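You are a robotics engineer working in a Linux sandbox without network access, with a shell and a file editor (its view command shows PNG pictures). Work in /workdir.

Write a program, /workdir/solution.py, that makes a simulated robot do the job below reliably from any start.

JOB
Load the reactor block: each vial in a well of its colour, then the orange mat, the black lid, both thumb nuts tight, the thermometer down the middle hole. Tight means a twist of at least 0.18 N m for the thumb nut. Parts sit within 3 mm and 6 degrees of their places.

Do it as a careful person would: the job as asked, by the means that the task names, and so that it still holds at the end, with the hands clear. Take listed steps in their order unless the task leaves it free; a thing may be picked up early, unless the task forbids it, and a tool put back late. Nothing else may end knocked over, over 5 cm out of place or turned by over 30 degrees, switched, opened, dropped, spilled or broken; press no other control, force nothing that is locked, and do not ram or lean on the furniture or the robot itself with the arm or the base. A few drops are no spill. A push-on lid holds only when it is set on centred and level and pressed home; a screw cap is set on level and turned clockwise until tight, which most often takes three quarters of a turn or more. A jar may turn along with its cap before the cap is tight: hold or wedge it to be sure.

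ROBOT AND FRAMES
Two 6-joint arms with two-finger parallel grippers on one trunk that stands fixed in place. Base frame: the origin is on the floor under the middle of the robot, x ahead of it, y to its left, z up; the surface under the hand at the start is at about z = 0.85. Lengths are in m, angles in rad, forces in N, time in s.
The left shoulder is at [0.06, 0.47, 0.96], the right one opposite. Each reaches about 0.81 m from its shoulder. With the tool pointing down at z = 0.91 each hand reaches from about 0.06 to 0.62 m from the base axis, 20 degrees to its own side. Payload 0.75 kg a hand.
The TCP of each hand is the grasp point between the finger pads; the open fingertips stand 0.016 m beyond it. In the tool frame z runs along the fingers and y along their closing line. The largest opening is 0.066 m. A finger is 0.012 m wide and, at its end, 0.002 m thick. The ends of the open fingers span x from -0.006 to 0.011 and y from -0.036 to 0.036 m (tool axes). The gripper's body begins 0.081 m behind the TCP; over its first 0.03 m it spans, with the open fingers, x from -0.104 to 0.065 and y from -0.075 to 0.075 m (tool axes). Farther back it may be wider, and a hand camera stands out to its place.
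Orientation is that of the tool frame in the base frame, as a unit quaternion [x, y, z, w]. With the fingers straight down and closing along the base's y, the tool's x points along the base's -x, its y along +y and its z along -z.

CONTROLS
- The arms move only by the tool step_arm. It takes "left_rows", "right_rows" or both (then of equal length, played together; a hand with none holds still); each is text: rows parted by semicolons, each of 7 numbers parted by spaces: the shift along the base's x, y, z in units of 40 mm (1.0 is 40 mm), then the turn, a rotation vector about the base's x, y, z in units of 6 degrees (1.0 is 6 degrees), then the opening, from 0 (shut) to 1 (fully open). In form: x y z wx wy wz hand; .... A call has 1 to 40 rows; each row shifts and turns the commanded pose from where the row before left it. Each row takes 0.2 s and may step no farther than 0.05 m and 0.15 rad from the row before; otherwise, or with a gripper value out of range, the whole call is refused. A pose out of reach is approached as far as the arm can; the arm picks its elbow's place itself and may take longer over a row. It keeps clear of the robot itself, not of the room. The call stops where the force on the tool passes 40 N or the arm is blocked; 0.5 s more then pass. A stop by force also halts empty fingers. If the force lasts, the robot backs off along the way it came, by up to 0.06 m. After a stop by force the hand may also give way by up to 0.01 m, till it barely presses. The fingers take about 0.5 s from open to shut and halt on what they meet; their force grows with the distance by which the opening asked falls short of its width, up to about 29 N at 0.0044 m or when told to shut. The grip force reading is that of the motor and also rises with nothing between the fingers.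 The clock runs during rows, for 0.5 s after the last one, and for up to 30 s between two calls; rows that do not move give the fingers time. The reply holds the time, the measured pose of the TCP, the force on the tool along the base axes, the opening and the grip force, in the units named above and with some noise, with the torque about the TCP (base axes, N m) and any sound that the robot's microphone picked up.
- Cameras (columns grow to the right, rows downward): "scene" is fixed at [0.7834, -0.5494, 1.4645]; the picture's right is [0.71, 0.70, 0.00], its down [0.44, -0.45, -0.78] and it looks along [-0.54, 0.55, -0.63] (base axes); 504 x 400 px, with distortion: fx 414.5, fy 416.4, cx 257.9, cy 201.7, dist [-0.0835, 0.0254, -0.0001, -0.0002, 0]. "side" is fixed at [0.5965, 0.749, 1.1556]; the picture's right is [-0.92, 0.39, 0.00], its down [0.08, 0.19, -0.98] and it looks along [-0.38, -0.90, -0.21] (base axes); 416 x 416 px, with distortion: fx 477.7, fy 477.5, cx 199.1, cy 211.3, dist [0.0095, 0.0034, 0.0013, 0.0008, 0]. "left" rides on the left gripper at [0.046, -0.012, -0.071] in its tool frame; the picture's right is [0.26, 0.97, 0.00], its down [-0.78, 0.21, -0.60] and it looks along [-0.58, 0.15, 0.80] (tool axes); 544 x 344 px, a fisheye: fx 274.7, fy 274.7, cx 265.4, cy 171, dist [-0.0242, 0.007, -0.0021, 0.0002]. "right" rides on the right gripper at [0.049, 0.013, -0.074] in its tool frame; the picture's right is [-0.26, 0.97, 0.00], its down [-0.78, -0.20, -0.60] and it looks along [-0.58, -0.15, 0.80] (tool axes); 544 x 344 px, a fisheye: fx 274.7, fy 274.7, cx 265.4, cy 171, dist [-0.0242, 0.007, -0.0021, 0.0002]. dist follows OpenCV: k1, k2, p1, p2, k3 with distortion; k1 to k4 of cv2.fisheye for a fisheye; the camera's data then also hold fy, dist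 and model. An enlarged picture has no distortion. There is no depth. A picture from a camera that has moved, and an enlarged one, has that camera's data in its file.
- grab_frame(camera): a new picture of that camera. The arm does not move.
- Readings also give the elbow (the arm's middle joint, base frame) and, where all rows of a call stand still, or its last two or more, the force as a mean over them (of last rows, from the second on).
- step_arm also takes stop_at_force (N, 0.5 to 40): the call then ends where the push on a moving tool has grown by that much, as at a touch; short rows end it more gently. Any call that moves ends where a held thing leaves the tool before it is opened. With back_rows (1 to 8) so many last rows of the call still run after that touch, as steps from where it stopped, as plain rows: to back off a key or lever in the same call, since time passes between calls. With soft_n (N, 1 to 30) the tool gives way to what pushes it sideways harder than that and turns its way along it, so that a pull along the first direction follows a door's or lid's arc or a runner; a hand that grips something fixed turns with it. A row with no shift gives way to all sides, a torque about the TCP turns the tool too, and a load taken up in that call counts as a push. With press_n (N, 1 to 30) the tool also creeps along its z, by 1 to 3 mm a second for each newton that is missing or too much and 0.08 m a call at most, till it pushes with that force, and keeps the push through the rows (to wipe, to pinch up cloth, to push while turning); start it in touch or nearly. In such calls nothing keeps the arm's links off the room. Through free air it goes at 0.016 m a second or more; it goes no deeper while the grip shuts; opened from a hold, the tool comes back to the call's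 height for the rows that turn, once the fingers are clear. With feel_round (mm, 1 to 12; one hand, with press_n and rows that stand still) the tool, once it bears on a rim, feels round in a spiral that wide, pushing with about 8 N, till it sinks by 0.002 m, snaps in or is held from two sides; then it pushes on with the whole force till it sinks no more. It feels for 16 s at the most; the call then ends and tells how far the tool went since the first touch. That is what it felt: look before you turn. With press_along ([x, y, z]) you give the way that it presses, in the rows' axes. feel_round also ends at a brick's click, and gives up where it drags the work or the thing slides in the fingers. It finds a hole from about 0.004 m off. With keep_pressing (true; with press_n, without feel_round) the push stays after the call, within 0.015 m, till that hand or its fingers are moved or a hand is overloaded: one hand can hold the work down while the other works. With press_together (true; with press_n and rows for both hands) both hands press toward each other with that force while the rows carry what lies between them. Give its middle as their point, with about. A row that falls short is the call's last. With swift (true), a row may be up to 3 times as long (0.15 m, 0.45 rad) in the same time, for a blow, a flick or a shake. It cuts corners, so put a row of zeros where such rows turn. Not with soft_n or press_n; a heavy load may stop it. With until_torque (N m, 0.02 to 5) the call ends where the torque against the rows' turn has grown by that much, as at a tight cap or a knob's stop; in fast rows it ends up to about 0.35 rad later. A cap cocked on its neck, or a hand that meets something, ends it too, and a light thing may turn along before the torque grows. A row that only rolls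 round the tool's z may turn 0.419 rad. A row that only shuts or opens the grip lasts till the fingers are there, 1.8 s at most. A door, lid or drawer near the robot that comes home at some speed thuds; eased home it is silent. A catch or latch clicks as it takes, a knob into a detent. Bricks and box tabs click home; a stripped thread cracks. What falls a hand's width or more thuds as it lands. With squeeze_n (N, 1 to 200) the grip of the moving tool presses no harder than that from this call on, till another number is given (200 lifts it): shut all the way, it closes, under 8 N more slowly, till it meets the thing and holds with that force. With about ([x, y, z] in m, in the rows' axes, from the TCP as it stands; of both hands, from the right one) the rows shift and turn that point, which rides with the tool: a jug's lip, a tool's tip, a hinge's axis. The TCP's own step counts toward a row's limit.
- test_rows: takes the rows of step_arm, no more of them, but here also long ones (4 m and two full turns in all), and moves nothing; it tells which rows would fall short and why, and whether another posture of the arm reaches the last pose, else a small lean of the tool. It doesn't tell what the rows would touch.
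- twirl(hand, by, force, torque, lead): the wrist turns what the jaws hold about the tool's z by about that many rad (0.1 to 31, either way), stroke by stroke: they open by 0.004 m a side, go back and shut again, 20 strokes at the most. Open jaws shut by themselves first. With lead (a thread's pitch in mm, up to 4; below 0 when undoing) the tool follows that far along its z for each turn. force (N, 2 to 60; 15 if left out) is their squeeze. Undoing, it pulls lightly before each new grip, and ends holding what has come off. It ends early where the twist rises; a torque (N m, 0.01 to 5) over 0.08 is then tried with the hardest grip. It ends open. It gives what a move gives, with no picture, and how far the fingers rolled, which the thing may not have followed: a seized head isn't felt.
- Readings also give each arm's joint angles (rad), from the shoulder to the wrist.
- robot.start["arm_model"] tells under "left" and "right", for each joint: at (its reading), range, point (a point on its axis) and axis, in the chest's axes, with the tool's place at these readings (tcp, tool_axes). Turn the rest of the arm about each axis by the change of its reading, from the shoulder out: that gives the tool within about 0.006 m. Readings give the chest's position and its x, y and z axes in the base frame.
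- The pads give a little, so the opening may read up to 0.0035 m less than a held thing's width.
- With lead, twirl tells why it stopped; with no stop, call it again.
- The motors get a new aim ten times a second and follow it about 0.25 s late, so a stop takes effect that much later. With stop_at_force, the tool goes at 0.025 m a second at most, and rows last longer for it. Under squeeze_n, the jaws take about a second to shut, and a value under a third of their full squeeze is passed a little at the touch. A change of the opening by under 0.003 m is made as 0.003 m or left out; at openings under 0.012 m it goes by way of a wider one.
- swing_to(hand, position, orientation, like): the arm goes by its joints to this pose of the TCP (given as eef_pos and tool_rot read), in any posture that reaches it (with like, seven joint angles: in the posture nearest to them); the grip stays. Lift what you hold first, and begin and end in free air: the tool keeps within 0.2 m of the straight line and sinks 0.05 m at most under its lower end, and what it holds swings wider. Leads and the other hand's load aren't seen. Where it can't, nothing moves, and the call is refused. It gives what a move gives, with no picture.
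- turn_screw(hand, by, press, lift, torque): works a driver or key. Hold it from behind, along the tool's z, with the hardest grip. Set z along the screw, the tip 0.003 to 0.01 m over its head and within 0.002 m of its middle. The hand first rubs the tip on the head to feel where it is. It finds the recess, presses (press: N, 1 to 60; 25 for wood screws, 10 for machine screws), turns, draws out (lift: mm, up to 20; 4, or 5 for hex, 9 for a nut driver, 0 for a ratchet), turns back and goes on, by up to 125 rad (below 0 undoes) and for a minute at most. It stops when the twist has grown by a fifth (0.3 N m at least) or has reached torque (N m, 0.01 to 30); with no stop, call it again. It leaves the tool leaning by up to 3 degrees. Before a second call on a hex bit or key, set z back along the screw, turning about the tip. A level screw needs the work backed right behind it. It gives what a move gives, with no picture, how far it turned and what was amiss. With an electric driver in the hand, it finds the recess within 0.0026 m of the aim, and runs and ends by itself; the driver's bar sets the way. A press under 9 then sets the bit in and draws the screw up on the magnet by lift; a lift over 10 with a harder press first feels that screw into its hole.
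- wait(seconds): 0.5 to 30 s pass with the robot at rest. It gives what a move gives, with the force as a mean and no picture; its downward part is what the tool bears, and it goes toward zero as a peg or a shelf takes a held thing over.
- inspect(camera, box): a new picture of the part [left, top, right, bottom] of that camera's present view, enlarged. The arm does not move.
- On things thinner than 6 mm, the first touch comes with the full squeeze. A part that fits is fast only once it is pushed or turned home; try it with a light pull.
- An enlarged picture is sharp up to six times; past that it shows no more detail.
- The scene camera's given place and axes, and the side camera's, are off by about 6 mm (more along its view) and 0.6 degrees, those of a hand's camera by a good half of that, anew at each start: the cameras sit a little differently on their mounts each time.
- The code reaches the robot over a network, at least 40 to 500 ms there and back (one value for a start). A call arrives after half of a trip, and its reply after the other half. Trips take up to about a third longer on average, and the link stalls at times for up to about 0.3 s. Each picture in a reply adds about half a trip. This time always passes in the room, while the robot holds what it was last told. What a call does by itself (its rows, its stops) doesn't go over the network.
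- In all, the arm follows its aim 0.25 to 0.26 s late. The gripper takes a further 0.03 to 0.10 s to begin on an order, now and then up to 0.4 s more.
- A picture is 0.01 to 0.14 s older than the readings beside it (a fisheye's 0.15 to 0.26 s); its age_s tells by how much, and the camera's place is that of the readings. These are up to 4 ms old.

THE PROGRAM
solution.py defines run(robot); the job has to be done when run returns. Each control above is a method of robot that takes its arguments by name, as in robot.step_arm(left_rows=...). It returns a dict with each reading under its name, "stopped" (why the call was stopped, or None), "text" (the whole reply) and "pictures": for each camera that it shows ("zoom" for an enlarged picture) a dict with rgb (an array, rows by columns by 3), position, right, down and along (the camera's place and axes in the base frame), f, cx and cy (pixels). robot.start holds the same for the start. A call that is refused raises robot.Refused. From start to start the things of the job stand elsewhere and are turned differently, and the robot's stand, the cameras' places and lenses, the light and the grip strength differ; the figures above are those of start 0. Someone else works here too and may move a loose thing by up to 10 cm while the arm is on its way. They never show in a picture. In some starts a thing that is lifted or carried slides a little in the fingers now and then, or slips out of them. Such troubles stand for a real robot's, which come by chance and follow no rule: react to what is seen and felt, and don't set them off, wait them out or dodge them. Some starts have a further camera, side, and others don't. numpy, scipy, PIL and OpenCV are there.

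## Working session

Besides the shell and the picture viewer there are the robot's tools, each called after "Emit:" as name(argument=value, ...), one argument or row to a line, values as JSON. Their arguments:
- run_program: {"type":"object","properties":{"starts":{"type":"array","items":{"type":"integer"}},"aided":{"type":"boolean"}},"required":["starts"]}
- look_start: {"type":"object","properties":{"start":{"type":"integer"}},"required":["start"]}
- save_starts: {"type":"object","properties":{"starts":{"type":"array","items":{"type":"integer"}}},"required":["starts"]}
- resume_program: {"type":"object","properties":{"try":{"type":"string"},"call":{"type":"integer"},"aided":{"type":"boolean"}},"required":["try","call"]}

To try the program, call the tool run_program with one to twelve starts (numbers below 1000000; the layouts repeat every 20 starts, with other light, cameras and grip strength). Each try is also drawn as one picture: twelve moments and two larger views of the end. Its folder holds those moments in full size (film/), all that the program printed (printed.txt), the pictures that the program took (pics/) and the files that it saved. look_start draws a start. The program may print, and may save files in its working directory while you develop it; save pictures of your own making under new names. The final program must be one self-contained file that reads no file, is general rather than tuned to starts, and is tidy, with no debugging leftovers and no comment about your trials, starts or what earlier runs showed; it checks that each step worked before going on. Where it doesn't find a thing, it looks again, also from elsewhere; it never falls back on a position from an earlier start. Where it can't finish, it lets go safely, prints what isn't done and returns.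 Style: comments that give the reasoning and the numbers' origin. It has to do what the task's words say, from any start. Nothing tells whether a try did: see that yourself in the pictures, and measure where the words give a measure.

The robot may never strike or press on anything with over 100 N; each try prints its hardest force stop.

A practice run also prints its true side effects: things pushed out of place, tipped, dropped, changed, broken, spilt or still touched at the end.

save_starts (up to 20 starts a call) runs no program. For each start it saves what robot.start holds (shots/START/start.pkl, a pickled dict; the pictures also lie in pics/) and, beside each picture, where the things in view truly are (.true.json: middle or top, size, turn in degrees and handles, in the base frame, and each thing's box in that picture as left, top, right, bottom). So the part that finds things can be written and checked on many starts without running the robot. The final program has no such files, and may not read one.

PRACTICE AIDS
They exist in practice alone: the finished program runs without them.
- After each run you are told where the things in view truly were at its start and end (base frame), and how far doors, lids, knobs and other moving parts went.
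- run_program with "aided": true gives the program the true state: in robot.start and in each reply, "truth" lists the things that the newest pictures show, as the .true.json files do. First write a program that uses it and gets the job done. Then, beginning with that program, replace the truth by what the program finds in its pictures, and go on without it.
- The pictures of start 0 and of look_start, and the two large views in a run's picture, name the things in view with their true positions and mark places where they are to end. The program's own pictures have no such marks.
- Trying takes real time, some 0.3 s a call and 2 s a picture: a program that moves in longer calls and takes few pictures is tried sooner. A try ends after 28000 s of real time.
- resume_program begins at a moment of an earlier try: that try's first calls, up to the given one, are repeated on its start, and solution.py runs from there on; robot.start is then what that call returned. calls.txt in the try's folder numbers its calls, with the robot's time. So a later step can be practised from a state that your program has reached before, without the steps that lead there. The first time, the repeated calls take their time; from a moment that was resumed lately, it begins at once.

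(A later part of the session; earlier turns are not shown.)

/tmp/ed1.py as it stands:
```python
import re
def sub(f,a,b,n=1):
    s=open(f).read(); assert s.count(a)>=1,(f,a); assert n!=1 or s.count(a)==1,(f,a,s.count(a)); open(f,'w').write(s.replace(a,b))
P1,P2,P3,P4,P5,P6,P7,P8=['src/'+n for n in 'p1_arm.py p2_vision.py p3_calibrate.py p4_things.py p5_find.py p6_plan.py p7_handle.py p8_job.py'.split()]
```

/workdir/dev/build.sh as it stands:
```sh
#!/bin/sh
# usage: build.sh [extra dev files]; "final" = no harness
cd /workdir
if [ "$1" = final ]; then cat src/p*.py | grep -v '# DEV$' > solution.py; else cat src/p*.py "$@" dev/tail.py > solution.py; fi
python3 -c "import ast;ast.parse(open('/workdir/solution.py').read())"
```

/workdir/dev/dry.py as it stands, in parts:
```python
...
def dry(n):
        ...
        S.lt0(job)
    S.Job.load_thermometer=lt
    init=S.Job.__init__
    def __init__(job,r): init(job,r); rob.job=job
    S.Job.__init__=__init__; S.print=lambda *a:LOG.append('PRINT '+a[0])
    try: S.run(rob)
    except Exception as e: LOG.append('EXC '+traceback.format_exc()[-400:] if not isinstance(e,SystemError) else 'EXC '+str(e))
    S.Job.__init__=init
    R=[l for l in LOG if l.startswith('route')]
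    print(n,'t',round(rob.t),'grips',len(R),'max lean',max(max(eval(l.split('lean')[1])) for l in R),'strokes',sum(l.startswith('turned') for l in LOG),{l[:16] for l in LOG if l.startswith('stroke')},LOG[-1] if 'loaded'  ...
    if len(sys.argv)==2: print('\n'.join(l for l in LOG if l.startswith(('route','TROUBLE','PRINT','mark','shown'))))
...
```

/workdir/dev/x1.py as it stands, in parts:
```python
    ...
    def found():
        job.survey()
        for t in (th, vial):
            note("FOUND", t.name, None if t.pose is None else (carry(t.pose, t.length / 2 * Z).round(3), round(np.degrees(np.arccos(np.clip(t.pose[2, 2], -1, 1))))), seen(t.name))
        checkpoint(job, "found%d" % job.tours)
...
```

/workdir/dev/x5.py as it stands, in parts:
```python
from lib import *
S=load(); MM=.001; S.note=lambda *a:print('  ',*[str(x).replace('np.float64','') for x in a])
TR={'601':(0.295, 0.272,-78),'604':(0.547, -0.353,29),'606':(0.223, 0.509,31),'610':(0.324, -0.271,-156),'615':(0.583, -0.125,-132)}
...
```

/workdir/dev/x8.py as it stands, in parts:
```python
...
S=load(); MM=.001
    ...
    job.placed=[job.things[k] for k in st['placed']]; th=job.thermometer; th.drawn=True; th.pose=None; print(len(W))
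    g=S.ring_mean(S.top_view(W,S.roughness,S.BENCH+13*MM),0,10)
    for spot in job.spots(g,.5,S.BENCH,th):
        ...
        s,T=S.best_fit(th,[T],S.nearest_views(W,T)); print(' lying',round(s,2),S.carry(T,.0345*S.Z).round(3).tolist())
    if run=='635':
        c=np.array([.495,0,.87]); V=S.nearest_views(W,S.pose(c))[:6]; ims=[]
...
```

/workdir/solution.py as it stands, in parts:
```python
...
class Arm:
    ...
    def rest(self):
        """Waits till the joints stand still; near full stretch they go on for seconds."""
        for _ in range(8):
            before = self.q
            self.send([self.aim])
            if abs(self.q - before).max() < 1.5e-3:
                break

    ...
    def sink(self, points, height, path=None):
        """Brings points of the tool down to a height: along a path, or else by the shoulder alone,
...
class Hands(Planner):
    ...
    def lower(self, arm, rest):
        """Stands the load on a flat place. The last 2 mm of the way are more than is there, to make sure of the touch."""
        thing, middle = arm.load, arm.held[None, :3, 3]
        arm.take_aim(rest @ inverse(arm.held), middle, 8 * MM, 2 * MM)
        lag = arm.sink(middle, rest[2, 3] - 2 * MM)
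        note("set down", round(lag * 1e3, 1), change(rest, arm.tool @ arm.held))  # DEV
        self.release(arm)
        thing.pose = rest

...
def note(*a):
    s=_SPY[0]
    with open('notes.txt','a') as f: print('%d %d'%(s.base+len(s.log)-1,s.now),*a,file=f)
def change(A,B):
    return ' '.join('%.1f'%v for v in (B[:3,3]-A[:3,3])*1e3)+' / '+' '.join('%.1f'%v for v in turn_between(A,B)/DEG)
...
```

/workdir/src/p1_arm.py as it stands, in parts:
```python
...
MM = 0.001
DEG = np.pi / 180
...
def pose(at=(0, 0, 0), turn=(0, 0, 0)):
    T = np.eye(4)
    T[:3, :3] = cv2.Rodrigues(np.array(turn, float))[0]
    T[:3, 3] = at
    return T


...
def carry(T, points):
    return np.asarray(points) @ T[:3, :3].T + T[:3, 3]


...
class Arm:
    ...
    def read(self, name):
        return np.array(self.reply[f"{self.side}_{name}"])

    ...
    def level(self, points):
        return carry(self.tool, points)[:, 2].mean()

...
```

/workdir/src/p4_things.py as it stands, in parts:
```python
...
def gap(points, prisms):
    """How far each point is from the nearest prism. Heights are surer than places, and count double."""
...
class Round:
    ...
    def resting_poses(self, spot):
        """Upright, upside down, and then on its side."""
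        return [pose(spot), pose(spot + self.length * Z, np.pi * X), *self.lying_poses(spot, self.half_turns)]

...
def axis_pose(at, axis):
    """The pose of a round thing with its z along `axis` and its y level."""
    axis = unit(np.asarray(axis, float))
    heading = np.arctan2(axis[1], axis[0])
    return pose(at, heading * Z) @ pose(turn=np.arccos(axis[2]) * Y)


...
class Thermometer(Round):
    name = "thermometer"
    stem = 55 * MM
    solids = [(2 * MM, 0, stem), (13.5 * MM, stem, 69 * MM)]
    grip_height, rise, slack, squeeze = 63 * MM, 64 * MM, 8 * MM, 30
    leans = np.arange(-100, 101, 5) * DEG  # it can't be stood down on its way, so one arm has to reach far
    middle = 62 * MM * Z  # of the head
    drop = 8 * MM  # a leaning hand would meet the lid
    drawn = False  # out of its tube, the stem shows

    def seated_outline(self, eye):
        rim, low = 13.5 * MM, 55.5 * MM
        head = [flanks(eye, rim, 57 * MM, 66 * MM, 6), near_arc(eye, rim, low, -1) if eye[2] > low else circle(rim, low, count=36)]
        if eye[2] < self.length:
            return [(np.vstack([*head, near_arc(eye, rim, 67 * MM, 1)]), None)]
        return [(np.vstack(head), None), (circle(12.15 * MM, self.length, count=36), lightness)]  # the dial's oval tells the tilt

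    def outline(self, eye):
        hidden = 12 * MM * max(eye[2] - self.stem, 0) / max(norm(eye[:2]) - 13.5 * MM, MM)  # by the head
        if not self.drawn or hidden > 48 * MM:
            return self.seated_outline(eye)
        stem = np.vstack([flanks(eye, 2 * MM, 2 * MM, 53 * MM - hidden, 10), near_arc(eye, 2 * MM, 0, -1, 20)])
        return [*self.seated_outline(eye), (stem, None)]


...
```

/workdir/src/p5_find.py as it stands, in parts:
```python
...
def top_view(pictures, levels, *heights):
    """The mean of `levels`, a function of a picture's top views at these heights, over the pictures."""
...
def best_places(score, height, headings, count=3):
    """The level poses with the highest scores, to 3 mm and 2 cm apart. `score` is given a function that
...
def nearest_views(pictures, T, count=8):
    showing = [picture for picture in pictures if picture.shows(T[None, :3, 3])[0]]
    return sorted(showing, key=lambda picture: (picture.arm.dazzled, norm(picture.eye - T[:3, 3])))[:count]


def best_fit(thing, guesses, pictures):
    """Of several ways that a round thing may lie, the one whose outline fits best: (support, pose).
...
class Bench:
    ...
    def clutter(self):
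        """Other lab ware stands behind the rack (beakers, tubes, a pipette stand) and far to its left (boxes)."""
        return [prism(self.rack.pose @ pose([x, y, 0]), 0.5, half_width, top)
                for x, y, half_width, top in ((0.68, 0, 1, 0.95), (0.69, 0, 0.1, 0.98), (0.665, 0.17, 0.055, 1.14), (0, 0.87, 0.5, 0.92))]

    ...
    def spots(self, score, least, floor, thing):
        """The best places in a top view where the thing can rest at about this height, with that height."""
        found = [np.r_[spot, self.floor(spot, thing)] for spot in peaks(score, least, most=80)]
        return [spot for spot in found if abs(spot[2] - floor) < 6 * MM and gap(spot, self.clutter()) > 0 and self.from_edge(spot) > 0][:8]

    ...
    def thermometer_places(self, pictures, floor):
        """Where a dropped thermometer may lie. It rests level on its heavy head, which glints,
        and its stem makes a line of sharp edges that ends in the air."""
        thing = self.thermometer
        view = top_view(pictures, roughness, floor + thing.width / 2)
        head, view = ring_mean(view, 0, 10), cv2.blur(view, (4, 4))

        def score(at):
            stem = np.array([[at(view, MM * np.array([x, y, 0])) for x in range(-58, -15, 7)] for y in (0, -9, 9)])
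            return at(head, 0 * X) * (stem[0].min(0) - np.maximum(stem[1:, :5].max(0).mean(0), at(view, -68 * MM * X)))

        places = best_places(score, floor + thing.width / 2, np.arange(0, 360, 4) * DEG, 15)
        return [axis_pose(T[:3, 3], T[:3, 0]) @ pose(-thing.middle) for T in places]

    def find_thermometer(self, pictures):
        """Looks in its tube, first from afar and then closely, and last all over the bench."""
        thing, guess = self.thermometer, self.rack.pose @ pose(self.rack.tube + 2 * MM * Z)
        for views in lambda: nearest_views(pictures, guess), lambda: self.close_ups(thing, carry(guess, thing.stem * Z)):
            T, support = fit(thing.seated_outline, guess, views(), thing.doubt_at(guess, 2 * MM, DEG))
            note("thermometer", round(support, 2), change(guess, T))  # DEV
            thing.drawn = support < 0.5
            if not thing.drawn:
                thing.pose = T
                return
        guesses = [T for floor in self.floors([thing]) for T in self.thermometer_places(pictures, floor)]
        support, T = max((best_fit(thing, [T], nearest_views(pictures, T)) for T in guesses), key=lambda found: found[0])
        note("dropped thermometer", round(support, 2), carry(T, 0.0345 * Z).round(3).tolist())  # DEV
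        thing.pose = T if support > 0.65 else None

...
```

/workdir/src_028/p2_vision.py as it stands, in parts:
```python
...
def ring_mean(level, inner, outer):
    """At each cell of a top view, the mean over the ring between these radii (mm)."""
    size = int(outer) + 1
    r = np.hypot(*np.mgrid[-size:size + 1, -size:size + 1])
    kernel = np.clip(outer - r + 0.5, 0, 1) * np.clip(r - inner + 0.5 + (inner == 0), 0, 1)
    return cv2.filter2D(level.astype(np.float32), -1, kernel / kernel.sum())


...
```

```bash
cd /workdir && cat > /tmp/e10.py <<'E'
exec(open('/tmp/ed1.py').read())
sub(P5,'''        """Where a dropped thermometer may lie. It rests level on its heavy head, which glints,
        and its stem makes a line of sharp edges that ends in the air."""
        thing = self.thermometer
        view = top_view(pictures, roughness, floor + thing.width / 2)
        head, view = ring_mean(view, 0, 10), cv2.blur(view, (4, 4))
''','''        """Where a dropped thermometer may be. It rests on its heavy head, which glints: upside down
        or level. Then its stem makes a line of sharp edges that ends in the air."""
        thing = self.thermometer
        view = top_view(pictures, roughness, floor + thing.width / 2)
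        head, around, view = ring_mean(view, 0, 10), ring_mean(view, 20, 28), cv2.blur(view, (4, 4))
''')
sub(P5,'''        places = best_places(score, floor + thing.width / 2, np.arange(0, 360, 4) * DEG, 15)
        return [axis_pose(T[:3, 3], T[:3, 0]) @ pose(-thing.middle) for T in places]
''','''        places = best_places(score, floor + thing.width / 2, np.arange(0, 360, 4) * DEG, 15)
        lying = [axis_pose(T[:3, 3], T[:3, 0]) @ pose(-thing.middle) for T in places if gap(T[:3, 3], self.clutter()) > 0]
        return lying + [thing.resting_poses(spot)[1] for spot in self.spots(head - around, 0.15, floor, thing)]
''')
sub(P5,'''        support, T = max((best_fit(thing, [T], nearest_views(pictures, T)) for T in guesses), key=lambda found: found[0])
''','''        fits = [best_fit(thing, [T], views) for T in guesses if (views := nearest_views(pictures, T))]
        support, T = max(fits, default=(0, guess), key=lambda found: found[0])
''')
sub(P4,'''    leans = np.arange(-100, 101, 5) * DEG  # it can't be stood down on its way, so one arm has to reach far
''','''    leans = np.arange(-140, 141, 5) * DEG  # finely, as it can't be stood down on its way and one arm has to reach far
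    lower = 2 * MM
''')
E
python3 /tmp/e10.py && python3 - <<'E'
s=open('/workdir/dev/x8.py').read()
a=s.index("    g=S.ring_mean"); b=s.index("    if run=='635'")
s=s[:a]+"""    F=[S.best_fit(th,[T],S.nearest_views(W,T)) for T in job.thermometer_places(W,S.BENCH) if S.nearest_views(W,T)]
    for s_,T in sorted(F,key=lambda f:-f[0])[:3]: print('  ',round(s_,2),round(T[2,2]),S.carry(T,.0345*S.Z).round(3).tolist())
"""
open('/workdir/dev/x8.py','w').write(s)
E
OMP_NUM_THREADS=1 timeout 400 python3 dev/x8.py 635 637 626 628 630 2>&1 | sed 's/np.float64//g' | cut -c1-130; cat /tmp/dryA.txt | cut -c1-260
```

```text
== 635 rmometer [(0.495, 0.0, 0.884, -97, 180)]
20
   0.91 -1 [0.496, 0.005, 0.884]
   0.48 0 [0.291, -0.227, 0.86]
   0.45 -1 [0.418, 0.465, 0.884]
== 637 ometer [(0.555, 0.089, 0.884, -88, 180)]
20
   0.45 0 [0.338, -0.079, 0.859]
   0.43 0 [0.528, -0.023, 0.858]
   0.41 0 [0.526, 0.041, 0.859]
== 626 mometer [(0.545, 0.063, 0.863, -87, 90)]
20
   0.55 -1 [0.521, 0.063, 0.889]
   0.48 0 [0.479, -0.073, 0.862]
   0.4 0 [0.267, -0.037, 0.857]
== 628 ometer [(0.583, -0.228, 0.864, 152, 90)]
20
   0.43 0 [0.257, -0.21, 0.858]
   0.41 0 [0.484, -0.194, 0.861]
   0.4 0 [0.485, -0.252, 0.859]
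== 630 ometer [(0.155, -0.217, 0.027, -82, 62)]
20
   0.52 0 [0.54, -0.249, 0.861]
   0.39 -1 [0.538, -0.271, 0.882]
   0.39 -1 [0.527, -0.151, 0.884]
```

```bash
cd /workdir && OMP_NUM_THREADS=1 ODD=1 timeout 500 python3 -u dev/dry.py 3 6 12 15 7 2>&1 | cut -c1-330; echo; cat /tmp/dryA.txt | cut -c1-260
```

```text
3 t 1744 grips 26 max lean 50 strokes 12 {'stroke right 22 '}   shown ['0.75', '0.59', '1.0', '1.0', '1.0'] left  16.8 2.6 10.3 lean [40, 50]
6 t 1557 grips 22 max lean 50 strokes 11 {'stroke right 23 ', 'stroke left 22 0'}   shown ['0.83', '0.58', '1.0', '1.0', '1.0'] left  13.9 3.5 6.5 lean [45, 45]
12 t 1663 grips 24 max lean 60 strokes 11 {'stroke right 23 ', 'stroke right 22 '}   shown ['0.9', '0.58', '1.0', '1.0', '1.0'] right  14.1 3.6 6.5 lean [45, 45]
15 t 1802 grips 25 max lean 60 strokes 10 {'stroke right 23 '}   shown ['0.86', '0.57', '1.0', '1.0', '1.0'] left  15.8 2.8 9.0 lean [40, 50]
7 t 1773 grips 26 max lean 50 strokes 16 {'stroke right 12 ', 'stroke right 22 '}   shown ['0.88', '0.66', '1.0', '1.0', '1.0'] right  13.7 3.2 6.5 lean [45, 45]
```

```bash
cd /workdir && dev/build.sh final && grep -n -E "note\(|checkpoint\(|change\(|seen\(|DEV|truth|pickle|open\(|trial|run 0|start [0-9]" solution.py; wc solution.py; awk 'length>150' solution.py | wc -l; python3 -m pyflakes solution.py 2>&1 | head; cat > /tmp/und.py <<'E'
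import ast,builtins,symtable
src=open('/workdir/solution.py').read(); top=symtable.symtable(src,'s','exec'); G={s.get_name() for s in top.get_symbols() if s.is_assigned() or s.is_imported() or s.is_namespace()}|set(dir(builtins))
used=set()
def walk(t):
    for s in t.get_symbols():
        if s.is_referenced() and (s.is_global() or t is top):
            used.add(s.get_name())
            if s.get_name() not in G: print('undefined',s.get_name(),t.get_name())
        if t.get_type()=='function' and s.is_local() and s.is_assigned() and not s.is_referenced() and s.get_name()!='_' and not any(s.get_name() in [x.get_name() for x in c.get_symbols()] for c in t.get_children()): print('unused local',s.get_name(),t.get_name())
    for c in t.get_children(): walk(c)
walk(top); print('unused globals',[g for g in G-set(dir(builtins)) if g not in used])
E
python3 /tmp/und.py; sleep 100; cat /tmp/dryA.txt | cut -c1-260
```

```text
  1960  13864 103559 solution.py
0
python3.13: No module named pyflakes
unused local inner finger_points
unused local outer finger_points
unused local T misses
unused local spot search
unused local method calibrate
unused local p genexpr
unused local nearer find_mark
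unused local reader best_places
unused local move find_block
unused local hiding find_block
unused local views settle_on
unused local colour find_vials
unused local known find_nuts
unused local y score
unused local at route
unused local hand clear_view
unused local lag lower
unused local enough wring
unused globals ['run', 'ndimage']
0 t 1537 grips 20 max lean 45 strokes 11 {'stroke right 23 ', 'stroke right 22 '}   shown ['0.84', '0.63', '1.0', '1.0', '1.0'] right  14.9 4.4 6.5 lean [45, 45]
1 t 1658 grips 22 max lean 30 strokes 12 {'stroke left 22 0', 'stroke right 22 '}   shown ['0.88', '0.57', '1.0', '1.0', '1.0'] left  9.4 1.4 3.9 lean [30, 30]
2 t 1536 grips 20 max lean 40 strokes 12 {'stroke right 22 '}   shown ['0.75', '0.59', '1.0', '1.0', '1.0'] left  13.9 2.6 7.3 lean [40, 40]
4 t 1669 grips 23 max lean 50 strokes 12 {'stroke right 22 '}   shown ['0.7', '0.59', '1.0', '1.0', '1.0'] right  18.4 6.4 8.0 lean [50, 50]
5 t 1597 grips 22 max lean 60 strokes 11 {'stroke right 23 ', 'stroke right 22 '}   shown ['0.75', '0.59', '1.0', '1.0', '1.0'] right  18.5 6.5 8.0 lean [50, 50]
9 t 1689 grips 24 max lean 60 strokes 11 {'stroke right 23 ', 'stroke right 22 '}   shown ['0.78', '0.58', '1.0', '1.0', '1.0'] right  18.5 6.5 8.0 lean [50, 50]
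10 t 1434 grips 19 max lean 40 strokes 11 {'stroke right 23 ', 'stroke right 22 '}   shown ['0.78', '0.61', '1.0', '1.0', '1.0'] right  13.7 4.6 5.1 lean [40, 40]
11 t 1513 grips 20 max lean 35 strokes 11 {'stroke right 23 ', 'stroke right 22 '}   shown ['0.78', '0.63', '1.0', '1.0', '1.0'] right  10.9 3.0 3.9 lean [35, 35]
12 t 1562 grips 21 max lean 50 strokes 11 {'stroke right 23 ', 'stroke right 22 '}   shown ['0.9', '0.58', '1.0', '1.0', '1.0'] right  18.4 6.4 8.0 lean [50, 50]
13 t 1546 grips 20 max lean 50 strokes 11 {'stroke left 22 0', 'stroke right 23 '}   shown ['0.86', '0.59', '1.0', '1.0', '1.0'] left  9.1 1.4 3.7 lean [30, 30]
```

```bash
cd /workdir && grep -n "ndimage" solution.py; python3 - <<'E'
exec(open('/tmp/ed1.py').read())
sub(P7,'''        lag = arm.sink(middle, rest[2, 3] - 2 * MM)
        note("set down", round(lag * 1e3, 1), change(rest, arm.tool @ arm.held))  # DEV
''','''        arm.sink(middle, rest[2, 3] - 2 * MM)
        note("set down", change(rest, arm.tool @ arm.held))  # DEV
''')
E
dev/build.sh final; python3 - <<'E'
import ast,collections
src=open('/workdir/solution.py').read(); t=ast.parse(src)
# locals stored but never loaded, by AST
for f in ast.walk(t):
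    if isinstance(f,ast.FunctionDef):
        st={n.id for n in ast.walk(f) if isinstance(n,ast.Name) and isinstance(n.ctx,ast.Store)}|{a.arg for a in f.args.args}; ld={n.id for n in ast.walk(f) if isinstance(n,ast.Name) and isinstance(n.ctx,ast.Load)}
        if u:=st-ld-{'_','self'}: print(f.name,u)
names=collections.Counter([n.id for n in ast.walk(t) if isinstance(n,ast.Name) and isinstance(n.ctx,ast.Load)]+[n.attr for n in ast.walk(t) if isinstance(n,ast.Attribute) and isinstance(n.ctx,ast.Load)])
print([f.name for f in ast.walk(t) if isinstance(f,(ast.FunctionDef,ast.ClassDef)) and not names[f.name]])
print({n.attr for n in ast.walk(t) if isinstance(n,ast.Attribute) and isinstance(n.ctx,ast.Store) and not names[n.attr]},{n.id for n in ast.walk(t) if isinstance(n,ast.Name) and isinstance(n.ctx,ast.Store) and not names[n.id]})
E
grep -n -B2 -A1 "# DEV$" src/p*.py | grep -E ":\s*(if|for|else|while|elif).*:$|-\s*(if|for|else|while|elif).*:$" | head -20; sed -n '400,830p' solution.py | grep -n -E '#|"""' | cut -c1-170 | head -90
```

```text
7:from scipy import ndimage
fingertip_outline {'eye'}
hole_outline {'eye'}
outline {'eye'}
right_way {'pictures'}
doubt_at {'T'}
[]
set() {'_'}
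src/p1_arm.py-324-        while tries and (before := self.level(points)) > height + 2 * MM and self.read("wrist_force")[2] < FIRM_TOUCH:
src/p1_arm.py-340-            if short > 4 * MM:
src/p1_arm.py-361-            if norm(miss).max() < within * (1 + attempt / 8):
src/p5_find.py-178-            if support > best and norm((T - seat)[:2, 3]) < 4 * MM and T[2, 3] > seat[2, 3] - 4 * MM:
src/p5_find.py-203-            if support > 0.6:
src/p5_find.py-220-            for guess in self.plate_places(plate, pictures, height):
src/p5_find.py-223-                if support > 0.6:
src/p5_find.py-230-        if views:
src/p5_find.py-246-        for support, T in fits:
src/p5_find.py-308-        for views in lambda: nearest_views(pictures, guess), lambda: self.close_ups(thing, carry(guess, thing.stem * Z)):
src/p7_handle.py-13-        if support < 0.55:
src/p7_handle.py-31-        if support < 0.45 or not arm.grips(thing):
src/p7_handle.py-47-        if not arm.grips(thing):
src/p7_handle.py-149-            if short < 3 * MM and arm.slide_down(shifted(T, thing.drop * Z), leads) < thing.slack:
src/p8_job.py-56-        if support < 0.5:
src/p8_job.py-71-        if support < 0.5:
src/p8_job.py-145-        if support < 0.6 or T[2, 3] > STUD_TOP - 2 * MM:
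src/p8_job.py-271-                if not left:
4:# ---------------------------------------------------------------- pictures
6:# The patch of bench within the arms' reach, and the grid of its top views.
9:# Colours are balanced so that the bench is grey. The paints then have these hues, and white has this cast.
15:    """The bench's colour, scaled to a mean of 1: it fills most of a picture's brighter half."""
22:    """A function of RGB values: how strongly they have this colour, about 0.5 for full paint.
23:    An overexposed paint changes its hue by up to 35 degrees (blue to cyan, purple to pink)."""
45:    """How much a feature falls going outward, or without one how much the colour changes at all.
46:    1 is the least that counts as an edge, about three times a usual picture's grain."""
53:    """The least change of colour that counts as an edge here: in a grainy picture, chance passes 1."""
58:    """A hand camera's picture, whole (fisheye) or enlarged (pinhole)."""
66:        # The picture's axes are given finer than the tool's, but its place wanders by a millimetre or two.
73:        """Works out from the arm's calibration where the camera was and what the fingers hide."""
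79:        if self.lens is not None:  # the lens leaves the corners black
84:        """This picture, less what these convex bodies (given as points) hide."""
96:        """Whether a body may hide a place: it reaches higher and, seen from above, stands nearer to the eye."""
111:        """The picture's colours (or another layer's values) at these places; 0 outside it."""
120:        """The level plane at this height on GRID, and where it is in view."""
125:        """For a curve at pose T: its places in the picture, the outward normals there, and the size of a pixel."""
133:        """Seeks the edge across each point of a curve, within `reach` metres. Gives its place,
134:        its normal, the size of a pixel there, and which points have an edge."""
147:        """The shift across the line of sight, up to `span`, that lays most of an outline on edges."""
162:# ---------------------------------------------------------------- fitting outlines to edges
163:# An outline is a function of the eye's place in the thing's axes. It gives a list of
164:# (curve, feature); a curve's rows hold a point, the direction along it and the one outward.
178:    """The part of a circle round the z axis that faces the eye; `outward` is up or down."""
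186:    """The two straight edges that the eye sees of a cylinder round the z axis."""
193:    """The pose near `guess` at which the outline lies on the pictures' edges, and the share
195:    the thing's own axes: three shifts, three turns. With `span`, the outline is first sought as a whole."""
213:        # An edge is good to a third of a pixel plus 0.1 mm, or 0.3 mm between views. Neighbours
214:        # err alike, so a picture's points count as twenty independent ones at most.
232:# ---------------------------------------------------------------- finding round things in top views
235:    """At each cell of a top view, the mean over the ring between these radii (mm)."""
243:    """The places (x, y) of the highest local maxima in a top view."""
249:    """Lays a plane pattern over the spots, letting it stretch a little. Gives the indices of
250:    the pattern's points that were met, and their spots."""
266:    """The level pose that takes the pattern's points nearest to the spots."""
273:# ---------------------------------------------------------------- calibrating the arms
274:# The readings are some degrees off, far too much for these fits. The block's ten rings and the
275:# rack's ten holes are exact grids on level faces, so views of them show each arm's errors.
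279:    """Two rows of five round marks on a level face. Its pose is their middle, x along the rows."""
290:        """The grid's pose, the marks that show and their places, if it is anywhere in the picture."""
296:        else:  # the block's wells are dark too, but have coloured rims
300:            return None  # without both end columns, it could be a column off
305:        """Finds the grid afresh. Gives the sightings that agree: (picture, grid, marks, places)."""
315:        """The same, finer, by the marks' edges near where they are expected."""
327:    """The last 25 mm of the open fingers as the hand's camera sees them; slopes as measured."""
339:    """Where the corners of the open fingertips lie in the arm's camera, whose place on its mount
340:    may be over a centimetre off. In the mean of several pictures the fingers stand out sharp."""
356:    """Finds the arms' errors and the grids' poses that best explain the fingertips' places and
357:    the sightings (picture, grid, marks, places). Gives each sighting's miss in pixels."""
378:    def cost(x):  # good to half a pixel; large misses count less than squared
394:    """Calibrates both arms from whole pictures taken with open fingers. True if they all agree."""
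407:# Views for the survey, as the right arm takes them (the left one mirrors them): at the grid on
408:# its own side or the other one, a shift from there, heading, lean, roll (degrees) and distance.
409:# They turn every joint widely, and between them they cover the bench.
417:    """A tool pose that shows the point just over the fingertips (20 degrees off the tool's axis).
418:    If that is out of reach, the view comes more and more from the arm's own side."""
430:# ---------------------------------------------------------------- the things
431:# All sizes were measured in enlarged pictures. A loose thing's origin is the middle of its
```

```bash
cd /workdir && sed -i '/^from scipy import ndimage$/d' src/p1_arm.py && dev/build.sh final && grep -c ndimage solution.py; cat > /tmp/fin.py <<'E'
# dry run of the clean file itself (no dev helpers defined except what dry.py needs for its own log)
import sys; sys.path[:0]=['/workdir/dev']
import lib,types
def load(extra=()):
    S=types.ModuleType('solution'); sys.modules['solution']=S; exec(compile(open('/workdir/solution.py').read(),'solution.py','exec'),S.__dict__); return S
lib.load=load
src=open('/workdir/dev/dry.py').read().replace("from lib import *","from lib import *\nload=lib.load")
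src=src[:src.index("    R=[l for l in LOG if l.startswith('route')]")]+"    print(n,round(rob.t),LOG[-1],rob.hits)\nfor n in (11,18): dry(n)\n"
exec(src)
E
(OMP_NUM_THREADS=1 timeout 400 python3 /tmp/fin.py > /tmp/fin.txt 2>&1 &); cat dev/h4p.sh; OMP_NUM_THREADS=1 timeout 300 python3 dev/x5.py 601 2>&1 | tail -3 | cut -c1-300; sleep 45; cat /tmp/fin.txt
```

```text
0
#!/bin/sh
# runs a script over all cached surveys on two CPUs
cd /workdir; ls dev/cache | sed 's/.pkl//' | OMP_NUM_THREADS=1 xargs -P2 -n2 python3 "$@"
   close thumb nut 0.98 1 [0.37 0.07 0.86]
[('red', 1, np.float64(0.875)), ('yel', 1, np.float64(0.874)), ('gre', 1, np.float64(0.875)), ('blu', 1, np.float64(0.878)), ('pur', 1, np.float64(0.878)), ('red', 1, np.float64(0.873)), ('yel', 1, np.float64(0.876)), ('gre', 1, np.float64(0.874)), ('blu', -1, np.float64(0.873)), ('pur', 1, np.float
thermo [0.302, 0.271, 0.863]
11 1348 EXC Traceback (most recent call last):
  File "<string>", line 85, in dry
  File "solution.py", line 1950, in run
    job.persist(*steps[0][1:])
    ~~~~~~~~~~~^^^^^^^^^^^^^^^
  File "solution.py", line 1931, in persist
    self.survey()
    ~~~~~~~~~~~^^
  File "<string>", line 50, in survey
IndexError: list index out of range
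 {}
18 1369 EXC Traceback (most recent call last):
  File "<string>", line 85, in dry
  File "solution.py", line 1950, in run
    job.persist(*steps[0][1:])
    ~~~~~~~~~~~^^^^^^^^^^^^^^^
  File "solution.py", line 1931, in persist
    self.survey()
    ~~~~~~~~~~~^^
  File "<string>", line 50, in survey
IndexError: list index out of range
 {}
```

```bash
cd /workdir && sed -i 's|^exec(src)$|src=src.replace("if k and k[-1].startswith(\x27turned\x27): nut.pose=S.shifted(nut.pose,-int(k[-1].split()[1])/24*.001*S.Z)","if .9205<nut.pose[2,3]<=.9256: nut.pose=S.shifted(nut.pose,-.0009*S.Z)").replace(".9205<",".9185<")\nexec(src)|' /tmp/fin.py && OMP_NUM_THREADS=1 timeout 400 python3 /tmp/fin.py; python3 /tmp/und.py | grep -v "unused local"; rm -rf src_029; cp -r src src_029; cp solution.py src_029/final.py; md5sum solution.py
```

```text
11 1469 PRINT The reactor block is loaded. {}
18 1478 PRINT The reactor block is loaded. {}
unused globals ['run']
6f3420d840a377dfe0d67be43db091ac  solution.py
```

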